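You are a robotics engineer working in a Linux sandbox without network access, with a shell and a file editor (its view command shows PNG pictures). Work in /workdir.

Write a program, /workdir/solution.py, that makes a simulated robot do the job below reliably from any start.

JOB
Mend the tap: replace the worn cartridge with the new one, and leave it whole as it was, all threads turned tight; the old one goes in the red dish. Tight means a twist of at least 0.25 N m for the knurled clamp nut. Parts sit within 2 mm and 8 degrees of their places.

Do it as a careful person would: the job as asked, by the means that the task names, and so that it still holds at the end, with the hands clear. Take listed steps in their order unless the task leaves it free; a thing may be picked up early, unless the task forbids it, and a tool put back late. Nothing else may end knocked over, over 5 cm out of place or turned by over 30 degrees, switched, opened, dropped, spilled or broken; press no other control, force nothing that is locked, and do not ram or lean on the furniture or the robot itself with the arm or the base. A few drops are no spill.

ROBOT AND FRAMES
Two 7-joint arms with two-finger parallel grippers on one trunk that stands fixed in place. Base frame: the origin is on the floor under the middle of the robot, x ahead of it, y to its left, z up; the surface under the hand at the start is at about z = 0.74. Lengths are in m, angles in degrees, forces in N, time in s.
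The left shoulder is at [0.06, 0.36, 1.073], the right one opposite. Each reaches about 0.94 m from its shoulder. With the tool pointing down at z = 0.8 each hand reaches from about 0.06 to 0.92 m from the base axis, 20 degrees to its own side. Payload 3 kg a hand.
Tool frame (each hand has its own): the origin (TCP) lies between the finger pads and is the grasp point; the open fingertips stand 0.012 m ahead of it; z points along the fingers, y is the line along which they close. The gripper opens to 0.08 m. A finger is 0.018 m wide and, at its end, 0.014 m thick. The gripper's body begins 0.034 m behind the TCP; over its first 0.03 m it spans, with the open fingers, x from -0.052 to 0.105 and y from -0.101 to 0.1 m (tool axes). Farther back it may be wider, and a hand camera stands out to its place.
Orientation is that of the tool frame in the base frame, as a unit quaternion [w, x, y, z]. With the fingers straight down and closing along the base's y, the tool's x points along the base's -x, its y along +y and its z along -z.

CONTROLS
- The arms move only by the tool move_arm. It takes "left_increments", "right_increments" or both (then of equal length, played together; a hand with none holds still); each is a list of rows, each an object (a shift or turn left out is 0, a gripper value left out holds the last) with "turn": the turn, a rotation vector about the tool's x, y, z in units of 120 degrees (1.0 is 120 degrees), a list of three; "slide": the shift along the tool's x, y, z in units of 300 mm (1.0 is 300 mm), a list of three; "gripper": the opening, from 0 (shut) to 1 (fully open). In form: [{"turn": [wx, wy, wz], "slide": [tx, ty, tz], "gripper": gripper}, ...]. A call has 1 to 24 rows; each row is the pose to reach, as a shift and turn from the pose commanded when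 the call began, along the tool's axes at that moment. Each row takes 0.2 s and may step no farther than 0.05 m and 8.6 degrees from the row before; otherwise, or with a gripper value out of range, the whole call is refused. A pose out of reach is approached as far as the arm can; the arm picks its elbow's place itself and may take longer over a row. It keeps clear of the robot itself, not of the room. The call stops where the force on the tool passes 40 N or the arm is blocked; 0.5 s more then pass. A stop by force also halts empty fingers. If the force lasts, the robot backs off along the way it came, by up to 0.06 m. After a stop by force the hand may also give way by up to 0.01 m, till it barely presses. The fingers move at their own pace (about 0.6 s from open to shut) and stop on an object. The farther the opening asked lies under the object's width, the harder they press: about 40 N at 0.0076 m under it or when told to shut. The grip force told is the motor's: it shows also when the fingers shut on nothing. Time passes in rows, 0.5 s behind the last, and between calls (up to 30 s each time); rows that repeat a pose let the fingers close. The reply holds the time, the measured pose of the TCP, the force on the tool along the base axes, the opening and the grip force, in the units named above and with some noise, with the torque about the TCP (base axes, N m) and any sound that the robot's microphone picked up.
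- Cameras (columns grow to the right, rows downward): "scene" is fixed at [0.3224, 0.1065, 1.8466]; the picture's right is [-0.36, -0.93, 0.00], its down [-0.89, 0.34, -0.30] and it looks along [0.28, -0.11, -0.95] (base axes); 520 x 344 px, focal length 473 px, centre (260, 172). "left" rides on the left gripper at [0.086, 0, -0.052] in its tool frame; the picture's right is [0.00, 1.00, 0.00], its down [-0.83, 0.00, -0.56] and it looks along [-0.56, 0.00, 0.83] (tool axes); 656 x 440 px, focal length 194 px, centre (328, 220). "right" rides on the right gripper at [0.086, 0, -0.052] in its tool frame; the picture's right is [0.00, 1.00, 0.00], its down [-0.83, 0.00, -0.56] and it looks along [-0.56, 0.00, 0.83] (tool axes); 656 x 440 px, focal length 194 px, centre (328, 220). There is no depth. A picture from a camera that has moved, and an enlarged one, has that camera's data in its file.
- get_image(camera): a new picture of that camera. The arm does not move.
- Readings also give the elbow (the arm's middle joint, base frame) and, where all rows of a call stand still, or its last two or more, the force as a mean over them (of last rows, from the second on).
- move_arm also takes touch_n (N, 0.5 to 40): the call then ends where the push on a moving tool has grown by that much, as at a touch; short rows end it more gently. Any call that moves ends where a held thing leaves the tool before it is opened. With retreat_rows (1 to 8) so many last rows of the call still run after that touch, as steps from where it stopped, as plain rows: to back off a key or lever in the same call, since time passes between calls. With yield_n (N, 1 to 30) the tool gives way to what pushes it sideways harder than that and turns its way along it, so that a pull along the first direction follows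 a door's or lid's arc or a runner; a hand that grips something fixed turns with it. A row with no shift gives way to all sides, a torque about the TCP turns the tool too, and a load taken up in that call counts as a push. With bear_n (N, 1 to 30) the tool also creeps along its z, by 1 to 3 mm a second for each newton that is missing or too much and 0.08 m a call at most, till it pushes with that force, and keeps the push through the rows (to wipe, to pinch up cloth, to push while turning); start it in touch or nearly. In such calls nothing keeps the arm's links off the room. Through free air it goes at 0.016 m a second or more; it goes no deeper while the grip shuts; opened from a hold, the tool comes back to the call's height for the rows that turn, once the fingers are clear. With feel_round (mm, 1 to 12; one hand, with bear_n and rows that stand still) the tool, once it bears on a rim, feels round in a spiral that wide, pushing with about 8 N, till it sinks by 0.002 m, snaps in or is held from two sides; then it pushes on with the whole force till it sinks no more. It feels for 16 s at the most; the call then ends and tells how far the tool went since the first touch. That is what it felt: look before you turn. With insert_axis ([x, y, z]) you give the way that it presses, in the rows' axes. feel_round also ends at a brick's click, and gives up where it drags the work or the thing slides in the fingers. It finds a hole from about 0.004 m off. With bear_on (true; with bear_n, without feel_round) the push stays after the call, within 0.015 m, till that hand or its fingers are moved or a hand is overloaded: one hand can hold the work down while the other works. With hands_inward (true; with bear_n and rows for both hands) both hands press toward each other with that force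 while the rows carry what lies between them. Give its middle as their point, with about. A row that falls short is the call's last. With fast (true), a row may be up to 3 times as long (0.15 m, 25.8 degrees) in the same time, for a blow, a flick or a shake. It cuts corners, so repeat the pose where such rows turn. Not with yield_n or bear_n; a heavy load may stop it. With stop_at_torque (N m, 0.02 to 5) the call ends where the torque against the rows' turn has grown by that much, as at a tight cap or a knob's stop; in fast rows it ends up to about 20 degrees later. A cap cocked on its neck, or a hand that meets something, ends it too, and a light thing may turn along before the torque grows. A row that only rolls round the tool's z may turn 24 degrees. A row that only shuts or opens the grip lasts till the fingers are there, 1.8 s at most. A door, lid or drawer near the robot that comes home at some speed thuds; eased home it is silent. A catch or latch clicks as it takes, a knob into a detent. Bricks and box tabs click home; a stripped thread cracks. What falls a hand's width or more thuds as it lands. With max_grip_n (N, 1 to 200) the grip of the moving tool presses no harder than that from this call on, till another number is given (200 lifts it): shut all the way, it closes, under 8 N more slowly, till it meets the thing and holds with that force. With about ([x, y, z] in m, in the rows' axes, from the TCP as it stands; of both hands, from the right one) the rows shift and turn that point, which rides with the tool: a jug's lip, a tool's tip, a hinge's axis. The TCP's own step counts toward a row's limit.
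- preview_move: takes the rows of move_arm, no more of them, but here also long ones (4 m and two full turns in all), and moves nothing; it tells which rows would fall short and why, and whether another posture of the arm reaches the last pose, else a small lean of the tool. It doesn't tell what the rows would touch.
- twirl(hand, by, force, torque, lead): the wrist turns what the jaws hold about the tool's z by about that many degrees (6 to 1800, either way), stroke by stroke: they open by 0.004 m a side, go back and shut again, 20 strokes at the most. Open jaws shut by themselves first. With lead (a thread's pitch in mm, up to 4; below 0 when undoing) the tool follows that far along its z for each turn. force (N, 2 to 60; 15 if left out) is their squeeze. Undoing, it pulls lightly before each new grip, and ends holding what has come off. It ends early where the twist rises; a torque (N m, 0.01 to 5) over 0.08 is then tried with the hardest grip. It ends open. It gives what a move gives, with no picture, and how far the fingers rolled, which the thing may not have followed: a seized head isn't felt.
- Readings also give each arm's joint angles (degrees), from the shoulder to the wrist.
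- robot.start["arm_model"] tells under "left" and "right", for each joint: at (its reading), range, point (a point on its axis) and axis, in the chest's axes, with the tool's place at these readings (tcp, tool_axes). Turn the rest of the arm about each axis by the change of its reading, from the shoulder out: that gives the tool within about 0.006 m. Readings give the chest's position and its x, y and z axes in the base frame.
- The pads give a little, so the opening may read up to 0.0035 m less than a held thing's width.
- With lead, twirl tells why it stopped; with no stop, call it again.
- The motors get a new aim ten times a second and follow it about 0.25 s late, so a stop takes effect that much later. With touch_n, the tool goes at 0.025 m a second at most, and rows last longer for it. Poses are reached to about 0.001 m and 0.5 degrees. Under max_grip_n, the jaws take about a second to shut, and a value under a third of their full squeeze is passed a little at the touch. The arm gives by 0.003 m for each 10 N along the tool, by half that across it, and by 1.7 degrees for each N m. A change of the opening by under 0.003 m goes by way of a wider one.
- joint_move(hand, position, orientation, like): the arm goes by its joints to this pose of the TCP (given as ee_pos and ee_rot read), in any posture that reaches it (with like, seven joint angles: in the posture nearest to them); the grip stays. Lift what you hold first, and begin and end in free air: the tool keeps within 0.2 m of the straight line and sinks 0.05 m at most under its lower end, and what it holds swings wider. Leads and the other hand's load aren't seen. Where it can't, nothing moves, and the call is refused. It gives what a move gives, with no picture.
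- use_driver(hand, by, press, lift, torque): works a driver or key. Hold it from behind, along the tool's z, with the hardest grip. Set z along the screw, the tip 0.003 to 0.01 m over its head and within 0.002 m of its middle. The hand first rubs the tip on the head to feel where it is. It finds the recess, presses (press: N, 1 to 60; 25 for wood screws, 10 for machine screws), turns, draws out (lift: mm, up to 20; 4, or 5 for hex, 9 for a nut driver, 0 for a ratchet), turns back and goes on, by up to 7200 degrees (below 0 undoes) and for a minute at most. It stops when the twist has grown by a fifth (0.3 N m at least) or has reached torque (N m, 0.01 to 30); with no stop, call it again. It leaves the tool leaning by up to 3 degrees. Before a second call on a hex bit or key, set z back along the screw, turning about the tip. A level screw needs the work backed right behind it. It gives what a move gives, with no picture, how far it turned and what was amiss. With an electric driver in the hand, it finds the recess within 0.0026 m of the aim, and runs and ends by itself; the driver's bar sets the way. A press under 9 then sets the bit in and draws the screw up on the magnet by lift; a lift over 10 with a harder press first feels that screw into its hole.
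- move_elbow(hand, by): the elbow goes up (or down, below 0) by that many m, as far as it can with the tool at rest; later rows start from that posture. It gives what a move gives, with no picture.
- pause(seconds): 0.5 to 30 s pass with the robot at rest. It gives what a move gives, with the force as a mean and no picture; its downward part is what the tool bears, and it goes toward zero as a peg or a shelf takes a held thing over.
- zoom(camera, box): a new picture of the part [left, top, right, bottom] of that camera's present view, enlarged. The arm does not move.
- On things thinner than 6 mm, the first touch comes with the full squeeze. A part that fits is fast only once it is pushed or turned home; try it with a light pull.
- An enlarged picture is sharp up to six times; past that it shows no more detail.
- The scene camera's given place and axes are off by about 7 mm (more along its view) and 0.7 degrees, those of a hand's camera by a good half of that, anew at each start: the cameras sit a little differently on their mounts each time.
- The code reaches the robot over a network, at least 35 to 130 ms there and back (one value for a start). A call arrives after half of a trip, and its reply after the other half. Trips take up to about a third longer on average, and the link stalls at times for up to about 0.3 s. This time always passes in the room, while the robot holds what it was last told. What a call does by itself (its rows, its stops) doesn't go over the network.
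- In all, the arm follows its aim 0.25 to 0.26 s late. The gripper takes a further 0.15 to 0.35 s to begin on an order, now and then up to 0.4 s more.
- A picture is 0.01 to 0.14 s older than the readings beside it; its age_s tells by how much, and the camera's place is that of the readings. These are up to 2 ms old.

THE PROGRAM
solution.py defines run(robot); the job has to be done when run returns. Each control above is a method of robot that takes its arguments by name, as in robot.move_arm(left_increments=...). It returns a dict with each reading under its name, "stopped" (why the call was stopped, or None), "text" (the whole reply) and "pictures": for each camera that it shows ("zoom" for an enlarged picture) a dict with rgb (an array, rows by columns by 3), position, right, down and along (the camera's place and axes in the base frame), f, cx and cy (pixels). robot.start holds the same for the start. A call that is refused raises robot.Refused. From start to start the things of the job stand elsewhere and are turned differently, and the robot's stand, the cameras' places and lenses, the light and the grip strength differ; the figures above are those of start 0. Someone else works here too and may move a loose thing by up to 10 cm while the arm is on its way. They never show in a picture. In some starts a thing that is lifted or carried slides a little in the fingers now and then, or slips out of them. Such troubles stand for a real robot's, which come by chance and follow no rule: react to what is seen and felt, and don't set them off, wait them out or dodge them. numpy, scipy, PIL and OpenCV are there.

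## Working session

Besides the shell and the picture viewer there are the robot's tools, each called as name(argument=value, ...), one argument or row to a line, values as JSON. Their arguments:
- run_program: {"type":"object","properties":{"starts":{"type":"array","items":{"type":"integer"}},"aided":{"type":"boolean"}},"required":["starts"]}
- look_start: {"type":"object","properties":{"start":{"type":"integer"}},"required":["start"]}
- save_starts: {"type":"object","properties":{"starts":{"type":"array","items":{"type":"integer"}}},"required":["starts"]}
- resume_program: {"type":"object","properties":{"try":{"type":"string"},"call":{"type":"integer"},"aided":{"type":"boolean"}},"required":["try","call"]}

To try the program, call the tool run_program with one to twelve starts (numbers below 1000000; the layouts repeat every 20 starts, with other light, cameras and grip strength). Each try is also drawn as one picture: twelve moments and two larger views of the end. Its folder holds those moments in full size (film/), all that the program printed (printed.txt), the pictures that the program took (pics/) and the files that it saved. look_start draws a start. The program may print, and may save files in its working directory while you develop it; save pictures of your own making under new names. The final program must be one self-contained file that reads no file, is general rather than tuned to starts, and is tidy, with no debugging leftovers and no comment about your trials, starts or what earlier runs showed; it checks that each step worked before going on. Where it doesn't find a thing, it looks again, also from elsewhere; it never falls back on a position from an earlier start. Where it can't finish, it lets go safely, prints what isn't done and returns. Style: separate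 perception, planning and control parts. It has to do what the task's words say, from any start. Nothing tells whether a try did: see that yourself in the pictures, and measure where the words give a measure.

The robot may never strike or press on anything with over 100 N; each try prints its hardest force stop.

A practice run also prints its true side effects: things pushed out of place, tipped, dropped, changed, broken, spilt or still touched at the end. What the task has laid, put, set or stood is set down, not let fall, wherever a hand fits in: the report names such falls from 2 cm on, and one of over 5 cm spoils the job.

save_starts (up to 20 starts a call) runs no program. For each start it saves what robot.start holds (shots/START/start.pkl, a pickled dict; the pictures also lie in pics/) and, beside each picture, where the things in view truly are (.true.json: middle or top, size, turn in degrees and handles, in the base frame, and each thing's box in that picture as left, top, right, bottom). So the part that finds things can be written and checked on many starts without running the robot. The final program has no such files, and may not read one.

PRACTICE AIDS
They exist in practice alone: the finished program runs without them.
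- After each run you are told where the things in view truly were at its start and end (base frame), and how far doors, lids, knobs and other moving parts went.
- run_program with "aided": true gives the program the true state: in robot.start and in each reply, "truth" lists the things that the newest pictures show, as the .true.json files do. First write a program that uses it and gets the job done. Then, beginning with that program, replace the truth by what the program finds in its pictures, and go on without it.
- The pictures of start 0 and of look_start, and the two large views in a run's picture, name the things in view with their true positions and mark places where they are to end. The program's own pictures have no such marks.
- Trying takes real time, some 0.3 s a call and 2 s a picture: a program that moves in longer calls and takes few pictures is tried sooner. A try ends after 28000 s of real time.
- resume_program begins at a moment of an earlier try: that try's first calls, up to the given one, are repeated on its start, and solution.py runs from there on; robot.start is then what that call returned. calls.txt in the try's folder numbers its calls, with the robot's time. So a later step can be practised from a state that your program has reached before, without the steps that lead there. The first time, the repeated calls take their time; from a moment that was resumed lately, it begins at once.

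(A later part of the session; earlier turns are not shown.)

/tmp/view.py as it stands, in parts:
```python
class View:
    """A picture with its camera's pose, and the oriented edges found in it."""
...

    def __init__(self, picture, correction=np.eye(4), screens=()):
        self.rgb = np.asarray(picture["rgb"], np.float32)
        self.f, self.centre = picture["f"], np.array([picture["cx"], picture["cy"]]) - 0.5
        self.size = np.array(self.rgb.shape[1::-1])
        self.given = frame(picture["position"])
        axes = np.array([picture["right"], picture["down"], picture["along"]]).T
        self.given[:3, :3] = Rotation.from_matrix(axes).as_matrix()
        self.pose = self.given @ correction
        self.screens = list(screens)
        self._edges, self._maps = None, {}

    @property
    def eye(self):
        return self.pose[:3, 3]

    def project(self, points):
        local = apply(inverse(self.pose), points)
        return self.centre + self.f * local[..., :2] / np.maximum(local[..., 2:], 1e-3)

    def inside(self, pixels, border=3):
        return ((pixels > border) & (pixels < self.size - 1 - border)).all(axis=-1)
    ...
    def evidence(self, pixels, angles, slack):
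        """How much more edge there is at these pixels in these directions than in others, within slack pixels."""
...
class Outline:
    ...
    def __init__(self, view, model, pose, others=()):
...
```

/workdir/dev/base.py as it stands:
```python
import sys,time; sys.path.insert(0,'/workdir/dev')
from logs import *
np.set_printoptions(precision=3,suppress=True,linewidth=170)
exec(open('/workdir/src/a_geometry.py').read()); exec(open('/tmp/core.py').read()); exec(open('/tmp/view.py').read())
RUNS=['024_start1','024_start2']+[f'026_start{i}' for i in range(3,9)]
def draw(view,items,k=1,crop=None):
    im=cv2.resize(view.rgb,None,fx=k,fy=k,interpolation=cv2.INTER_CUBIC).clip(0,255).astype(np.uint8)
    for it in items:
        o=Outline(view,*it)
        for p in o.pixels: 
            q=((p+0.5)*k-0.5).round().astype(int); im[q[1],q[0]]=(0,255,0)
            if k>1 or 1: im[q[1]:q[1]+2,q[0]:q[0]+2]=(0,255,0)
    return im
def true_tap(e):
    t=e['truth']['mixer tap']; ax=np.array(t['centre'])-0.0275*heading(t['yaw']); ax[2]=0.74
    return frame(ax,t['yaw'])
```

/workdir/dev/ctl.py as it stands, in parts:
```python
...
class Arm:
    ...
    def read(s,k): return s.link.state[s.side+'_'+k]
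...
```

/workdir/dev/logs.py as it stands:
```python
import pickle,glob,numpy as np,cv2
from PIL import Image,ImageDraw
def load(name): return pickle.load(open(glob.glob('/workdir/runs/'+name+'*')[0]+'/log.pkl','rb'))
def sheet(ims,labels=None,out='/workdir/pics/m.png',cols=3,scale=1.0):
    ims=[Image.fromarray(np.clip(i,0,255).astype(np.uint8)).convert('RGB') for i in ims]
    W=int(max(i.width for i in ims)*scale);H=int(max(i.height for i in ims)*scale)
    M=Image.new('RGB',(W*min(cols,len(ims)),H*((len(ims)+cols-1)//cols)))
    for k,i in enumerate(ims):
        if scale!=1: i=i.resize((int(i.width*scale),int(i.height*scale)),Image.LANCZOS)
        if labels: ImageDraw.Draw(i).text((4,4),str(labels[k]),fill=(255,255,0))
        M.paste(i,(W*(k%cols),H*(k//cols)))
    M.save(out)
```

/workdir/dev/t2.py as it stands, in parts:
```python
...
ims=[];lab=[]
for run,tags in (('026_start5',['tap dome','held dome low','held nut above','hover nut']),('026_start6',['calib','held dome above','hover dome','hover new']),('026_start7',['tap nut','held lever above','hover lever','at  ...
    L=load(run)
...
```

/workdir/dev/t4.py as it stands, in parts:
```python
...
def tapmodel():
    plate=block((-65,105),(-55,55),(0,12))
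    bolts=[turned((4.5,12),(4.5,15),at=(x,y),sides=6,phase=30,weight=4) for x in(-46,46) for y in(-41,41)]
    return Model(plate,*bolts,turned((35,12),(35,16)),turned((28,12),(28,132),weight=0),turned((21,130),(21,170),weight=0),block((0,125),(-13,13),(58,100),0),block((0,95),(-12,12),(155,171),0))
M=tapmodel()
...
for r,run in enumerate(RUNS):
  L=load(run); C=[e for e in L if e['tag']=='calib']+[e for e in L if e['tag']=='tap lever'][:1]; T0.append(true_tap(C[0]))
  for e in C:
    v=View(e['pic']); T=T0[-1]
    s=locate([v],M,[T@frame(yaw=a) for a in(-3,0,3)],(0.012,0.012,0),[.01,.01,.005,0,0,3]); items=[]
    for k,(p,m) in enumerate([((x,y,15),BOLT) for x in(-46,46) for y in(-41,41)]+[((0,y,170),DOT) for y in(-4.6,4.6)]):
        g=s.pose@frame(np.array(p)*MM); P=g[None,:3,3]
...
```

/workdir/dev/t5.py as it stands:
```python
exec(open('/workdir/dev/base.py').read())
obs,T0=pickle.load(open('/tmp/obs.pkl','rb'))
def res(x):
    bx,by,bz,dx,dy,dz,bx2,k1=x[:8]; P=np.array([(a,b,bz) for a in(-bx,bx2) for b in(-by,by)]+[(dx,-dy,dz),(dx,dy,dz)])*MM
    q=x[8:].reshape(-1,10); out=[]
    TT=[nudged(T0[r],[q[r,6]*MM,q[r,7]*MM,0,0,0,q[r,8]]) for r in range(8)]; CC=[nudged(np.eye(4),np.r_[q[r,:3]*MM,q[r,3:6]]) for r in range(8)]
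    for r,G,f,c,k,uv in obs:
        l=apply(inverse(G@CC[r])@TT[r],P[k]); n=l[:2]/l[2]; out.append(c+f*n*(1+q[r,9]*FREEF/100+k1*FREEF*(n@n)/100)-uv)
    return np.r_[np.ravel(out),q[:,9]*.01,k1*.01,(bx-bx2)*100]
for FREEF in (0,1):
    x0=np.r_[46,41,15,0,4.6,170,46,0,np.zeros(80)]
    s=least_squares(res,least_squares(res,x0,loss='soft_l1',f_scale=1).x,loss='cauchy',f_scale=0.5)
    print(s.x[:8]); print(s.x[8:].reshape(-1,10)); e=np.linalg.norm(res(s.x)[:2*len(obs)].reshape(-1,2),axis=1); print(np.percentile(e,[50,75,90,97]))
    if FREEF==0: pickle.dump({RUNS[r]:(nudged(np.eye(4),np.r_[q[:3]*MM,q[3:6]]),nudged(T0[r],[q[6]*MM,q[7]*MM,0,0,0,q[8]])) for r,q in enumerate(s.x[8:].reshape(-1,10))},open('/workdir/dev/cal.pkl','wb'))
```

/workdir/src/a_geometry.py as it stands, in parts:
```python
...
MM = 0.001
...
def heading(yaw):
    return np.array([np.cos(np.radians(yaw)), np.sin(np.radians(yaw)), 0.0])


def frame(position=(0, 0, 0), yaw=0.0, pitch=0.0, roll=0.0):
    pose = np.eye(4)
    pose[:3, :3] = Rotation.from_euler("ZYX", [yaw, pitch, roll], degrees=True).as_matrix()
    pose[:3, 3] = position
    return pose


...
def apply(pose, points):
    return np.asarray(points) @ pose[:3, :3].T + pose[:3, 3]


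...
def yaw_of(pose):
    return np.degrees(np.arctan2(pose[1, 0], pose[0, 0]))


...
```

View /workdir/pics/m.png

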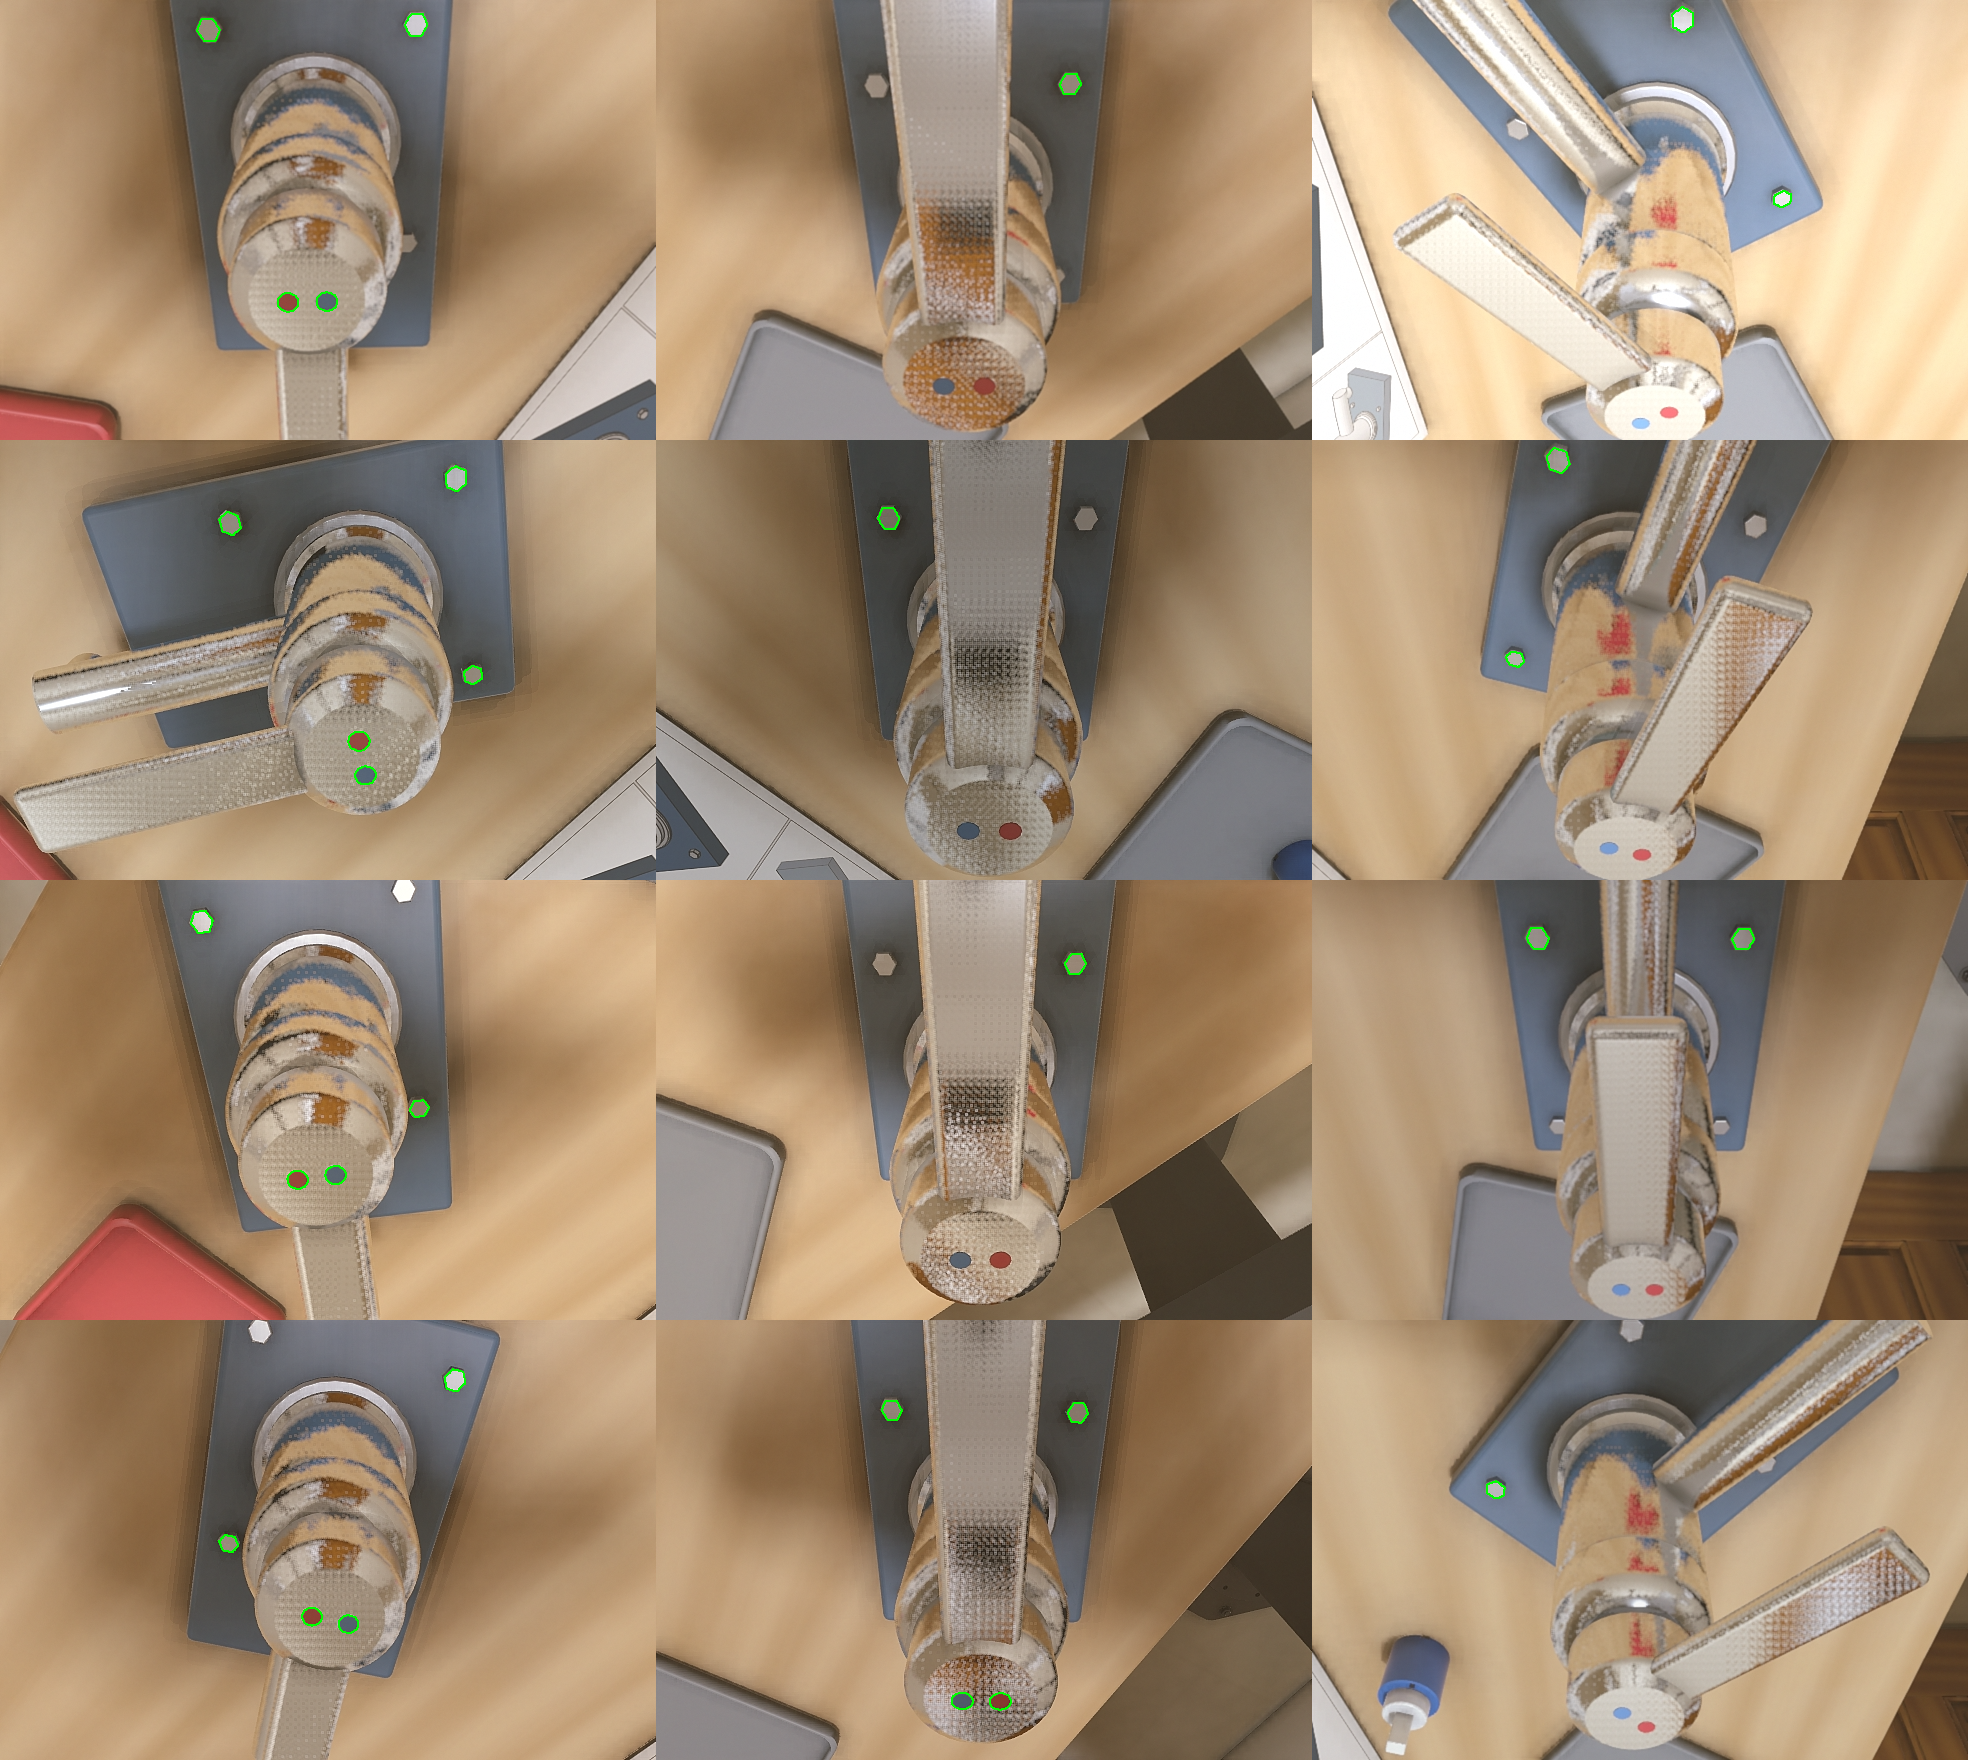

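```bash
cd /workdir; sed -i 's/(bx-bx2)\*100\]/(bx-bx2)*100,(bz-23)*100]/; s/for FREEF in (0,1)/for FREEF in (0,)/' dev/t5.py; python dev/t5.py
cat >> dev/base.py <<'E'
CAL=pickle.load(open('/workdir/dev/cal.pkl','rb'))
NAMES=dict(lever='tap lever',dome='chrome dome cover',nut='knurled clamp nut',old='worn cartridge',new='new cartridge')
def true_part(e,n):
    t=e['truth'][NAMES[n]]; p=np.array(t['centre']); p[2]=t['foot_top_z'][0]
    if n=='lever': p-=0.0345*heading(t['yaw'])
    return frame(p,t['yaw'])
E
cat > dev/t6.py <<'E'
exec(open('/workdir/dev/base.py').read())
import matplotlib; matplotlib.use('Agg'); import matplotlib.pyplot as plt
def hough(items,rs,zs):
    H=np.zeros((len(zs),len(rs))); a=np.radians(np.arange(0,360,4))
    for v,T in items:
        P=np.stack(np.broadcast_arrays(rs[None,:,None]*np.cos(a),rs[None,:,None]*np.sin(a),zs[:,None,None]),-1)*MM
        u=v.project(apply(T,P)); d=np.roll(u,-1,2)-np.roll(u,1,2)
        H+=v.evidence(u,np.arctan2(d[...,0],-d[...,1]),0).mean(2)
    return H/len(items)
sets={k:[] for k in('calib','tap dome','tap nut','tap old')}
for run in RUNS:
    L=load(run); C,T=CAL[run]
    for e in L[:23]:
        t=e['tag'].replace('attap','tap').replace('tap lever','calib')
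        if t in sets: sets[t].append((View(e['pic'],C),T))
fig,ax=plt.subplots(1,4,figsize=(20,17))
rs=np.arange(2,42,.25); zs=np.arange(10,175,.5)
for a,(k,it) in zip(ax,sets.items()):
    a.imshow(hough(it[:24],rs,zs),origin='lower',extent=(rs[0]-.125,rs[-1]+.125,zs[0]-.25,zs[-1]+.25),vmin=0); a.set_title(k); a.set_yticks(range(10,175,5)); a.set_xticks(range(5,42,5))
    it.clear()
plt.tight_layout(); plt.savefig('pics/m.png',dpi=90)
E
python dev/t6.py
```

```text
[ 44.844  39.917  23.      0.025   4.98  161.875  44.844  -0.   ]
[[ 6.328 -0.279  2.922 -0.05  -0.493  0.463 -1.825 -1.658 -0.068 -0.   ]
 [ 0.466 -1.902 -3.317  0.048 -0.227  0.173  1.4   -0.814 -0.21   0.   ]
 [-1.557 -0.803  6.253 -0.269  0.062 -0.184  1.186  0.442  0.332  0.   ]
 [ 2.577 -0.289  2.599 -0.069 -0.141  0.152 -0.086  2.288 -0.12  -0.   ]
 [ 0.488  1.515 -0.533 -0.049  0.412 -0.136 -0.767  1.724  0.559  0.   ]
 [ 1.22   0.187 -4.226 -0.036 -0.221  0.201 -0.408 -0.872 -0.381  0.   ]
 [ 1.655  0.44  -6.663 -0.282 -0.208 -0.186 -1.687  0.198 -0.83   0.   ]
 [-5.964  1.567 -7.648 -0.043  0.669 -0.393 -1.344 -0.231  0.215  0.   ]]
[0.325 0.483 0.915 1.774]Traceback (most recent call last):
  File "/workdir/dev/t6.py", line 2, in <module>
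    import matplotlib; matplotlib.use('Agg'); import matplotlib.pyplot as plt
    ^^^^^^^^^^^^^^^^^
ModuleNotFoundError: No module named 'matplotlib'
```

View /workdir/pics/m.png

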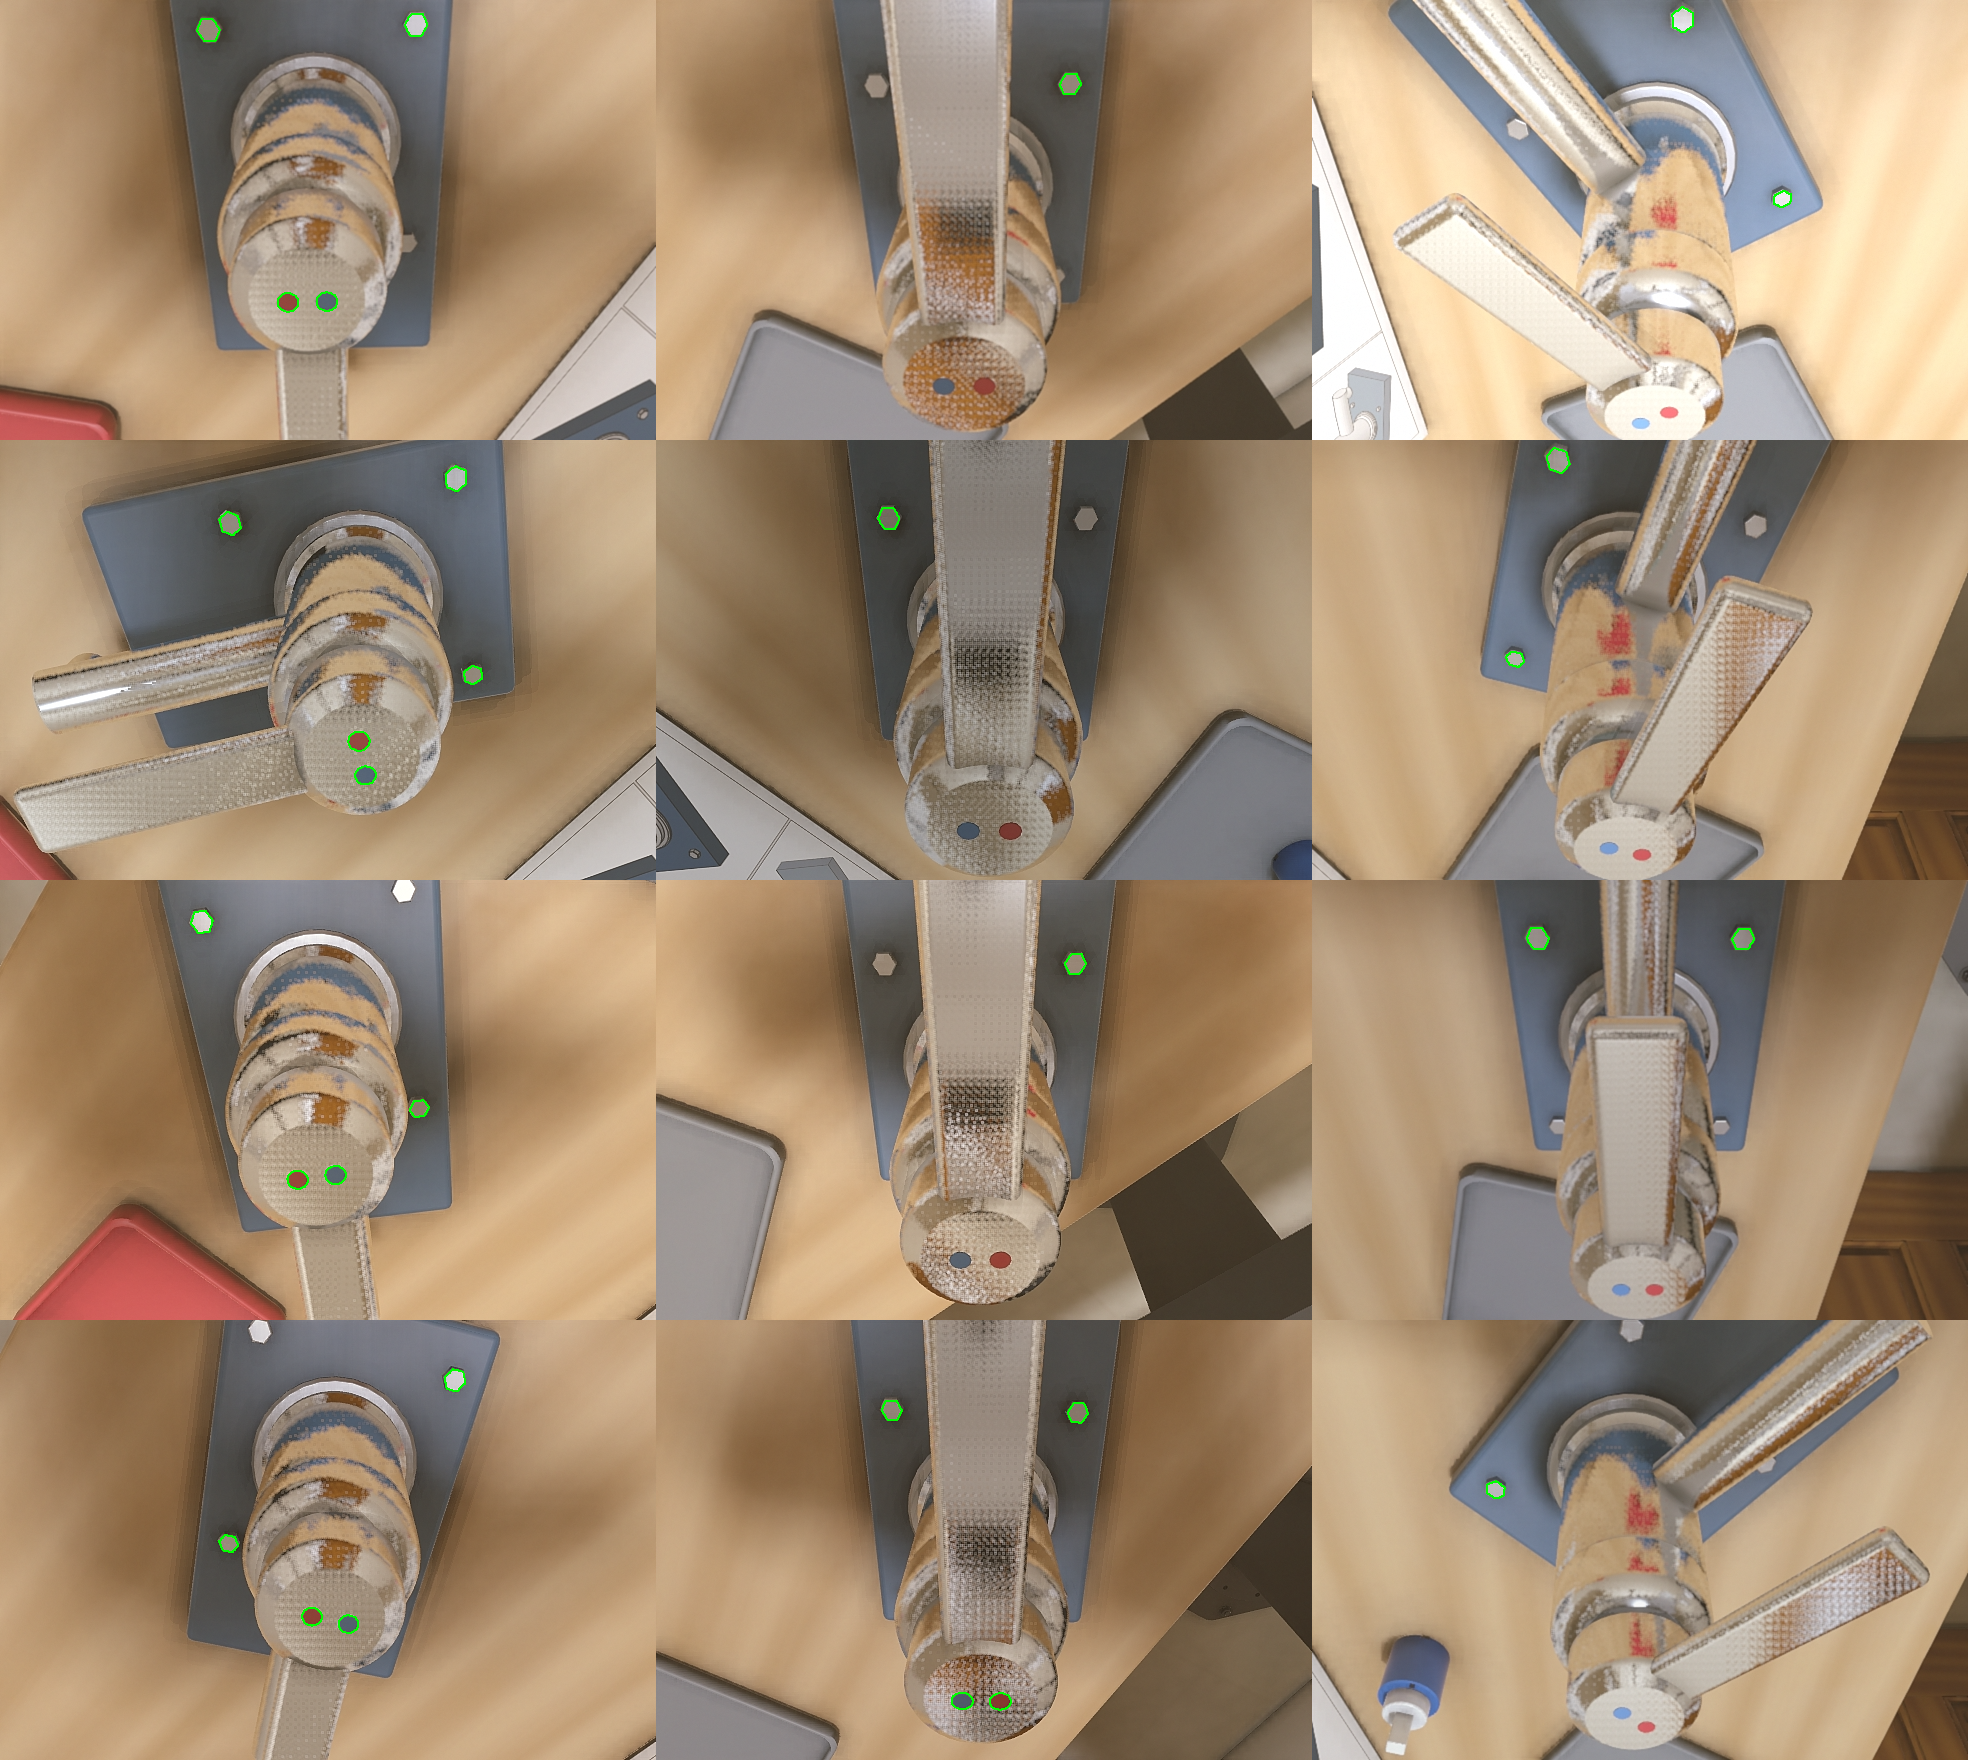

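```bash
cd /workdir; cat > dev/t7.py <<'E'
exec(open('/workdir/dev/base.py').read())
for run in RUNS:
    L=load(run); C,T=CAL[run]; e=L[6]
    d=T[:3,3]-true_part(e,'dome')[:3,3]
    A=[];b=[];Z=[]
    for f in L:
        if f['tag'].startswith('held') and f['side']=='right' and f['width']>0.01:
            n=f['tag'].split()[1]; o=f['pos']-true_part(f,n)[:3,3]; y=f['rot'][:,1]; A.append(y[:2]); b.append(o@y*1000)
    x=np.linalg.lstsq(np.array(A),np.array(b),rcond=None)[0]
    G=View(e['pic']).given; R=e['rot']
    print(run,'yaw',round(yaw_of(T)),'cam-dome',d[:2]*1000,'cam-tap',(T[:3,3]-true_tap(e)[:3,3])[:2]*1000,'reading-truth by held',x,np.std(np.array(A)@x-b).round(2),'mount',R.T@(G[:3,3]-e['pos'])*1000)
E
python dev/t7.py
```

```text
024_start1 yaw -49 cam-dome [-1.867 -0.903] cam-tap [-1.825 -1.658] reading-truth by held [-0.029 -0.195] 0.36 mount [ 86.448   1.816 -53.227]
024_start2 yaw -58 cam-dome [ 0.827 -0.493] cam-tap [ 1.4   -0.814] reading-truth by held [0.105 0.164] 0.33 mount [ 87.208  -0.817 -52.553]
026_start3 yaw -130 cam-dome [0.863 0.508] cam-tap [1.186 0.442] reading-truth by held [-0.052 -0.359] 0.0 mount [ 84.807  -0.372 -52.627]
026_start4 yaw -108 cam-dome [-0.588  1.443] cam-tap [-0.086  2.288] reading-truth by held [-0.264 -0.317] 0.21 mount [ 85.154   1.16  -52.999]
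026_start5 yaw -41 cam-dome [-0.204  1.125] cam-tap [-0.767  1.724] reading-truth by held [-0.078 -0.145] 0.23 mount [ 85.822  -1.295 -52.6  ]
026_start6 yaw -90 cam-dome [-0.408 -1.372] cam-tap [-0.408 -0.872] reading-truth by held [0.148 0.172] 0.29 mount [ 87.9     0.149 -53.   ]
026_start7 yaw -63 cam-dome [-1.597 -0.521] cam-tap [-1.687  0.198] reading-truth by held [0.119 0.285] 0.25 mount [ 86.229   1.368 -52.602]
026_start8 yaw -132 cam-dome [-0.943  0.205] cam-tap [-1.344 -0.231] reading-truth by held [0.374 0.42 ] 0.24 mount [ 86.895   1.007 -52.638]
```

```bash
cd /workdir; cat > dev/t7.py <<'E'
exec(open('/workdir/dev/base.py').read())
Rm=np.array([[0,1,0],[-.827,0,-.5622],[-.5622,0,.827]]).T
for run in RUNS:
    L=load(run)
    for side in('right','left'):
        S=[e for e in L if e['side']==side]
        if len(S)<3: continue
        A=np.vstack([np.c_[np.eye(3),e['rot']] for e in S]); b=np.concatenate([np.array(e['pic']['position'])-e['pos']-e['rot']@[.086,0,-.052] for e in S])*1000
        x=np.linalg.lstsq(A,b,rcond=1e-3)[0]
        r=np.concatenate([Rotation.from_matrix(View(e['pic']).given[:3,:3]@(e['rot']@Rm).T).as_rotvec(degrees=True) for e in S]); y=np.linalg.lstsq(A,r,rcond=1e-3)[0]
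        print(run,side,x,np.std(A@x-b).round(2),y,np.std(A@y-r).round(3))
L=load(RUNS[0])
for e in L[:40]:
    print(e['tag'],e['side'],e['pos'],(np.array(e['pic']['position'])-e['pos']-e['rot']@[.086,0,-.052])*1000,Rotation.from_matrix(View(e['pic']).given[:3,:3]@(e['rot']@Rm).T).as_rotvec(degrees=True))
E
python dev/t7.py
```

```text
024_start1 right [-1.345 -1.125  0.487  0.413  0.015 -0.531] 0.22 [ 0.015  0.006 -0.092 -0.022  0.011 -0.068] 0.053
024_start1 left [ 0.617  1.195 -9.205 -0.631  0.158 -8.617] 0.17 [-0.014 -0.074  1.988 -0.035  0.069  2.004] 0.051
024_start2 right [ 1.058 -0.578  0.097  0.359 -0.136 -0.542] 0.27 [ 0.02  -0.039  0.13  -0.021  0.003  0.089] 0.057
024_start2 left [-1.128  0.382 16.388  0.252 -0.091 16.006] 0.22 [ 0.018  0.06   3.524  0.001 -0.043  3.507] 0.045
026_start3 right [1.289 0.764 0.788 0.439 0.036 0.054] 0.14 [ 0.026  0.071 -0.064  0.002 -0.027 -0.068] 0.036
026_start4 right [-0.211  1.7    1.515  0.416  0.009  0.62 ] 0.19 [ 0.012 -0.045 -0.008  0.005 -0.03   0.055] 0.043
026_start4 left [ 0.861 -1.474 15.824  0.6   -0.104 15.054] 0.15 [ 0.01  -0.037 -1.744 -0.011 -0.031 -1.72 ] 0.041
026_start5 right [0.254 1.458 0.762 0.404 0.003 0.008] 0.21 [ 0.01   0.094  0.368  0.001 -0.002  0.381] 0.045
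026_start5 left [ 0.056 -1.254 -0.072  0.24  -0.075 -0.678] 0.17 [ 0.002  0.051 -4.565 -0.002  0.063 -4.549] 0.041
026_start6 right [-0.293 -1.356  1.359  0.452 -0.005  0.637] 0.16 [ 0.005  0.068 -0.019  0.009 -0.038  0.086] 0.045
026_start6 left [-0.088  1.287  0.287  0.533  0.006 -0.286] 0.14 [ 0.01   0.126 -0.054 -0.074 -0.034  0.054] 0.049
026_start7 right [-1.504 -0.234  0.535  0.409 -0.032 -0.308] 0.2 [ 0.039 -0.01  -0.102 -0.013 -0.026  0.017] 0.045
026_start7 left [  1.276   0.547 -30.731   0.454  -0.116 -31.49 ] 0.16 [ 0.026 -0.031  3.805  0.012  0.021  3.892] 0.034
026_start8 right [-1.101  0.244  0.596  0.414 -0.025 -0.045] 0.15 [ 0.002  0.017  0.026 -0.006  0.029  0.052] 0.044
overview left [0.488 0.28  1.151] [ 1.307  1.593 -0.255] [ 0.128  0.094 -0.006]
overview right [ 0.491 -0.248  1.152] [-2.004 -0.976  0.728] [ 0.077 -0.019  0.066]
calib right [ 0.516 -0.122  1.009] [-1.444 -0.866  1.185] [ 0.026  0.055 -0.03 ]
calib right [ 0.563 -0.103  0.989] [-1.517 -1.178  0.841] [ 0.061  0.013 -0.018]
calib right [ 0.516 -0.17   0.99 ] [-1.513 -1.663  1.166] [-0.048  0.012 -0.048]
calib right [ 0.515 -0.119  1.01 ] [-0.833 -1.321  1.11 ] [-0.023  0.026 -0.048]
calib right [ 0.515 -0.119  0.95 ] [-1.085 -1.533  1.216] [-0.023 -0.024  0.034]
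tap lever right [ 0.516 -0.121  0.965] [-1.357 -1.377  1.113] [-0.005 -0.009 -0.005]
attap lever right [ 0.516 -0.121  0.891] [-0.935 -1.503  0.972] [-0.048 -0.    -0.053]
held lever lifted right [ 0.515 -0.121  0.965] [-0.935 -1.203  0.872] [-0.057  0.081 -0.025]
held lever low right [0.65  0.011 0.828] [-1.077 -1.69   0.986] [-0.049  0.052 -0.023]
put lever right [0.65  0.01  0.921] [-1.421 -1.974  1.079] [-0.008 -0.049 -0.05 ]
tap dome right [ 0.516 -0.121  0.966] [-1.47  -1.007  1.412] [-0.094  0.12   0.018]
attap dome right [ 0.516 -0.121  0.86 ] [-1.527 -1.527  1.128] [ 0.039  0.022 -0.005]
held dome lifted right [ 0.517 -0.119  0.964] [-1.658 -1.614  0.886] [ 0.04  -0.015  0.031]
held dome low right [ 0.689 -0.252  0.78 ] [-1.525 -1.419  0.224] [0.006 0.203 0.026]
put dome right [ 0.688 -0.251  0.869] [-1.683 -1.256  1.386] [-0.043  0.09  -0.02 ]
tap nut right [ 0.515 -0.123  0.961] [-1.17  -1.498  0.972] [0.057 0.09  0.024]
attap nut right [ 0.515 -0.119  0.866] [-1.625 -1.382  0.851] [ 0.088  0.011 -0.106]
held nut lifted right [ 0.515 -0.121  0.967] [-0.876 -0.834  0.86 ] [ 0.077  0.025 -0.047]
held nut low right [ 0.662 -0.379  0.767] [-1.47  -1.407  0.912] [-0.046  0.107 -0.007]
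put nut right [ 0.658 -0.38   0.858] [-1.612 -1.869  0.949] [-0.032 -0.008 -0.051]
tap old right [ 0.515 -0.121  0.966] [-1.592 -1.409  0.744] [ 0.094 -0.023 -0.203]
attap old right [ 0.515 -0.123  0.873] [-1.015 -1.268  1.088] [-0.061  0.089 -0.001]
held old lifted right [ 0.516 -0.123  0.964] [-1.128 -1.122  0.841] [-0.068 -0.012 -0.021]
held old low right [ 0.5   -0.392  0.809] [-2.125 -1.082  0.651] [ 0.046  0.034 -0.095]
put old right [ 0.498 -0.389  0.898] [-1.787 -0.94   0.986] [-0.06   0.062 -0.111]
hover new left [0.533 0.329 0.892] [ 1.428  1.126 -0.614] [ 0.019 -0.085  0.03 ]
at new left [0.53  0.331 0.792] [ 1.362  1.114 -0.957] [-0.054  0.004  0.056]
held new lifted left [0.529 0.333 0.965] [ 0.932  1.32  -0.843] [-0.014 -0.049  0.083]
tap new left [ 0.516 -0.121  0.965] [ 1.223  0.784 -0.5  ] [ 0.08  -0.062 -0.058]
held new above left [ 0.516 -0.121  0.965] [ 1.223  0.784 -0.5  ] [ 0.08  -0.062 -0.058]
held new over left [ 0.516 -0.12   0.916] [ 1.023  0.884 -0.7  ] [ 0.091 -0.059 -0.038]
seated new left [ 0.514 -0.121  0.904] [ 1.433  0.87  -0.513] [ 0.03  -0.057 -0.096]
after new left [ 0.514 -0.12   0.964] [ 0.933  0.97  -0.413] [ 0.028 -0.064 -0.06 ]
hover nut right [ 0.659 -0.382  0.854] [-1.467 -1.567  1.223] [ 0.055  0.041 -0.07 ]
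at nut right [ 0.66  -0.379  0.755] [-1.967 -1.525  1.213] [-0.016 -0.023 -0.005]
held nut lifted right [ 0.66  -0.38   0.964] [-1.702 -1.89   0.716] [ 0.066 -0.017 -0.003]
tap nut right [ 0.515 -0.123  0.965] [-1.196 -1.456  1.051] [0.167 0.051 0.079]
held nut above right [ 0.515 -0.123  0.965] [-1.196 -1.256  1.151] [0.174 0.038 0.093]
```

```bash
cd /workdir; python - <<'E'
s=open('/tmp/view.py').read()
a=s.index('    def __init__(self, picture'); b=s.index('    @property\n    def eye')
s=s[:a]+'''    def __init__(self, picture, pose, screens=()):
        self.rgb = np.asarray(picture["rgb"], np.float32)
        self.f, self.centre = picture["f"], np.array([picture["cx"], picture["cy"]]) - 0.5
        self.size = np.array(self.rgb.shape[1::-1])
        self.pose, self.screens = pose, list(screens)
        self._edges, self._maps = None, {}

'''+s[b:]
open('/tmp/view.py','w').write(s)
E
cat >> dev/base.py <<'E'
MOUNT0=frame([.0864,0,-.0525]); MOUNT0[:3,:3]=Rotation.from_matrix(np.array([[0,1,0],[-.827,0,-.5622],[-.5622,0,.827]]).T).as_matrix()
def tool(e):
    T=frame(e['pos']); T[:3,:3]=e['rot']; return T
def V(e,C=np.eye(4),screens=()): return View(e['pic'],tool(e)@MOUNT0@C,screens)
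E
sed -i "s/v=View(e\['pic'\])/v=V(e)/; s/v.given/v.pose/; s/(-46,46)/(-45,45)/g; s/(-41,41)/(-40,40)/g; s/(0,12))/(0,20))/; s/(4.5,12),(4.5,15)/(4.5,20),(4.5,23)/; s/(x,y,15)/(x,y,23)/; s/(35,12),(35,16)/(35,20),(35,24)/; s/(0,y,170)/(0,y,162)/; s/(-4.6,4.6)/(-5,5)/; s/(155,171),0/(155,171),0/; s/(21,170)/(21,162)/" dev/t4.py; python dev/t4.py;  sed -i 's/(bz-23)\*100\]/(bz-23)*ZF]/; s/for FREEF in (0,)/for FREEF,ZF in ((0,0),(0,100))/; s/46,41,15,0,4.6,170,46/45,40,23,0,5,162,45/' dev/t5.py; python dev/t5.py
python - <<'E'
s=open('/workdir/dev/t6.py').read()
s=s.replace("import matplotlib; matplotlib.use('Agg'); import matplotlib.pyplot as plt\n","").replace("View(e['pic'],C)","V(e,C)")
s=s[:s.index('fig,ax')]+'''rs=np.arange(2,42,.25); zs=np.arange(10,175,.5); ims=[]
for k,it in sets.items():
    H=hough(it[:24],rs,zs); it.clear()
    pk=(H>=ndimage.maximum_filter(H,(7,7)))&(H>0.28*H.max())
    print(k,[(float(rs[j]),float(zs[i]),int(H[i,j]*100)) for i,j in zip(*np.nonzero(pk))])
    im=cv2.resize((H[::-1]/H.max()).clip(0,1)*255,None,fx=2,fy=4); im=np.dstack([im]*3).astype(np.uint8)
    for z in range(10,175,10): cv2.putText(im,str(z),(0,int((175-z)*8)),0,.4,(255,255,0))
    for r in range(5,42,5): cv2.putText(im,str(r),(int((r-2)*8)-5,1315),0,.4,(255,255,0))
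    ims.append(im)
sheet(ims,list(sets),cols=4)
'''
open('/workdir/dev/t6.py','w').write(s)
E
python dev/t6.py
```

```text
190
[ 45.137  40.136  21.207  -0.022   5.013 161.051  45.137  -0.   ]
[[ 5.873 -0.264  1.577 -0.056 -0.29   0.192 -0.474 -0.507  0.247 -0.   ]
 [ 0.349 -2.059 -3.324  0.09  -0.16   0.106  0.274  0.049 -0.227  0.   ]
 [-1.468 -0.743  6.133 -0.181  0.038 -0.214  0.17  -0.287  0.367  0.   ]
 [ 2.399 -0.576  1.707 -0.129 -0.056  0.041 -0.039  0.581  0.046  0.   ]
 [ 0.88   1.552 -0.916 -0.03   0.215  0.13  -0.669  0.346  0.261 -0.   ]
 [ 1.003  0.044 -4.708 -0.016 -0.213  0.066  0.225  0.502 -0.248 -0.   ]
 [ 1.231  0.141 -7.337 -0.304 -0.102 -0.338 -0.217  0.431 -0.516 -0.   ]
 [-5.844  1.264 -8.522 -0.017  0.486 -0.008 -0.066 -0.582 -0.218  0.   ]]
[0.401 0.638 1.184 1.729]
[ 44.856  39.848  23.     -0.079   4.996 161.201  44.856   0.   ]
[[ 5.995 -0.174  2.256 -0.074 -0.353  0.299 -0.408 -0.544  0.142 -0.   ]
 [ 0.565 -2.316 -2.828 -0.022 -0.245  0.197  0.355 -0.028 -0.323  0.   ]
 [-1.338 -0.772  6.67  -0.235 -0.022 -0.079  0.183 -0.363  0.262 -0.   ]
 [ 2.547 -0.936  1.925 -0.282 -0.14   0.195 -0.02   0.423 -0.197  0.   ]
 [ 1.06   1.341 -0.59  -0.129  0.135  0.289 -0.548  0.279  0.067  0.   ]
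 [ 1.091 -0.318 -4.514 -0.163 -0.247  0.128  0.239  0.424 -0.355 -0.   ]
 [ 1.386 -0.418 -7.018 -0.501 -0.167 -0.236 -0.158  0.345 -0.593 -0.   ]
 [-5.756  1.148 -8.01  -0.087  0.455  0.066 -0.07  -0.638 -0.337  0.   ]]
[0.462 0.847 1.392 1.899]
calib [(35.75, 21.5, 11), (34.5, 22.5, 8), (30.75, 23.0, 6), (30.75, 26.5, 8), (27.75, 45.5, 5), (28.0, 108.0, 7), (26.25, 123.5, 6), (27.75, 124.0, 10), (21.0, 136.5, 7), (21.0, 155.0, 13), (15.0, 161.5, 17)]
tap dome [(35.75, 20.0, 8), (31.0, 26.5, 6), (27.75, 106.5, 8), (25.25, 122.0, 5), (28.0, 123.5, 8), (26.75, 127.5, 11), (23.5, 130.5, 6), (11.5, 131.0, 18), (22.25, 131.5, 7), (13.25, 133.0, 18)]
tap nut [(35.75, 21.0, 8), (31.0, 27.5, 6), (27.0, 107.0, 13), (24.25, 108.5, 11), (29.25, 114.0, 6), (24.5, 121.0, 19), (13.0, 121.5, 15), (12.5, 130.0, 16), (11.25, 130.5, 12)]
tap old [(35.5, 20.0, 11), (30.75, 25.0, 7), (27.75, 45.0, 5), (2.25, 87.0, 8), (28.0, 100.0, 6), (26.75, 104.0, 9), (21.5, 104.5, 6), (27.5, 107.0, 16), (13.75, 109.5, 6), (20.5, 110.5, 14), (16.75, 111.0, 8), (22.75, 111.5, 6), (13.5, 112.0, 7), (20.5, 116.5, 10), (19.25, 117.5, 18), (17.5, 118.5, 20), (5.75, 120.5, 6), (12.5, 120.5, 12), (15.0, 125.5, 8), (12.5, 129.5, 10), (11.5, 131.5, 11)]
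```

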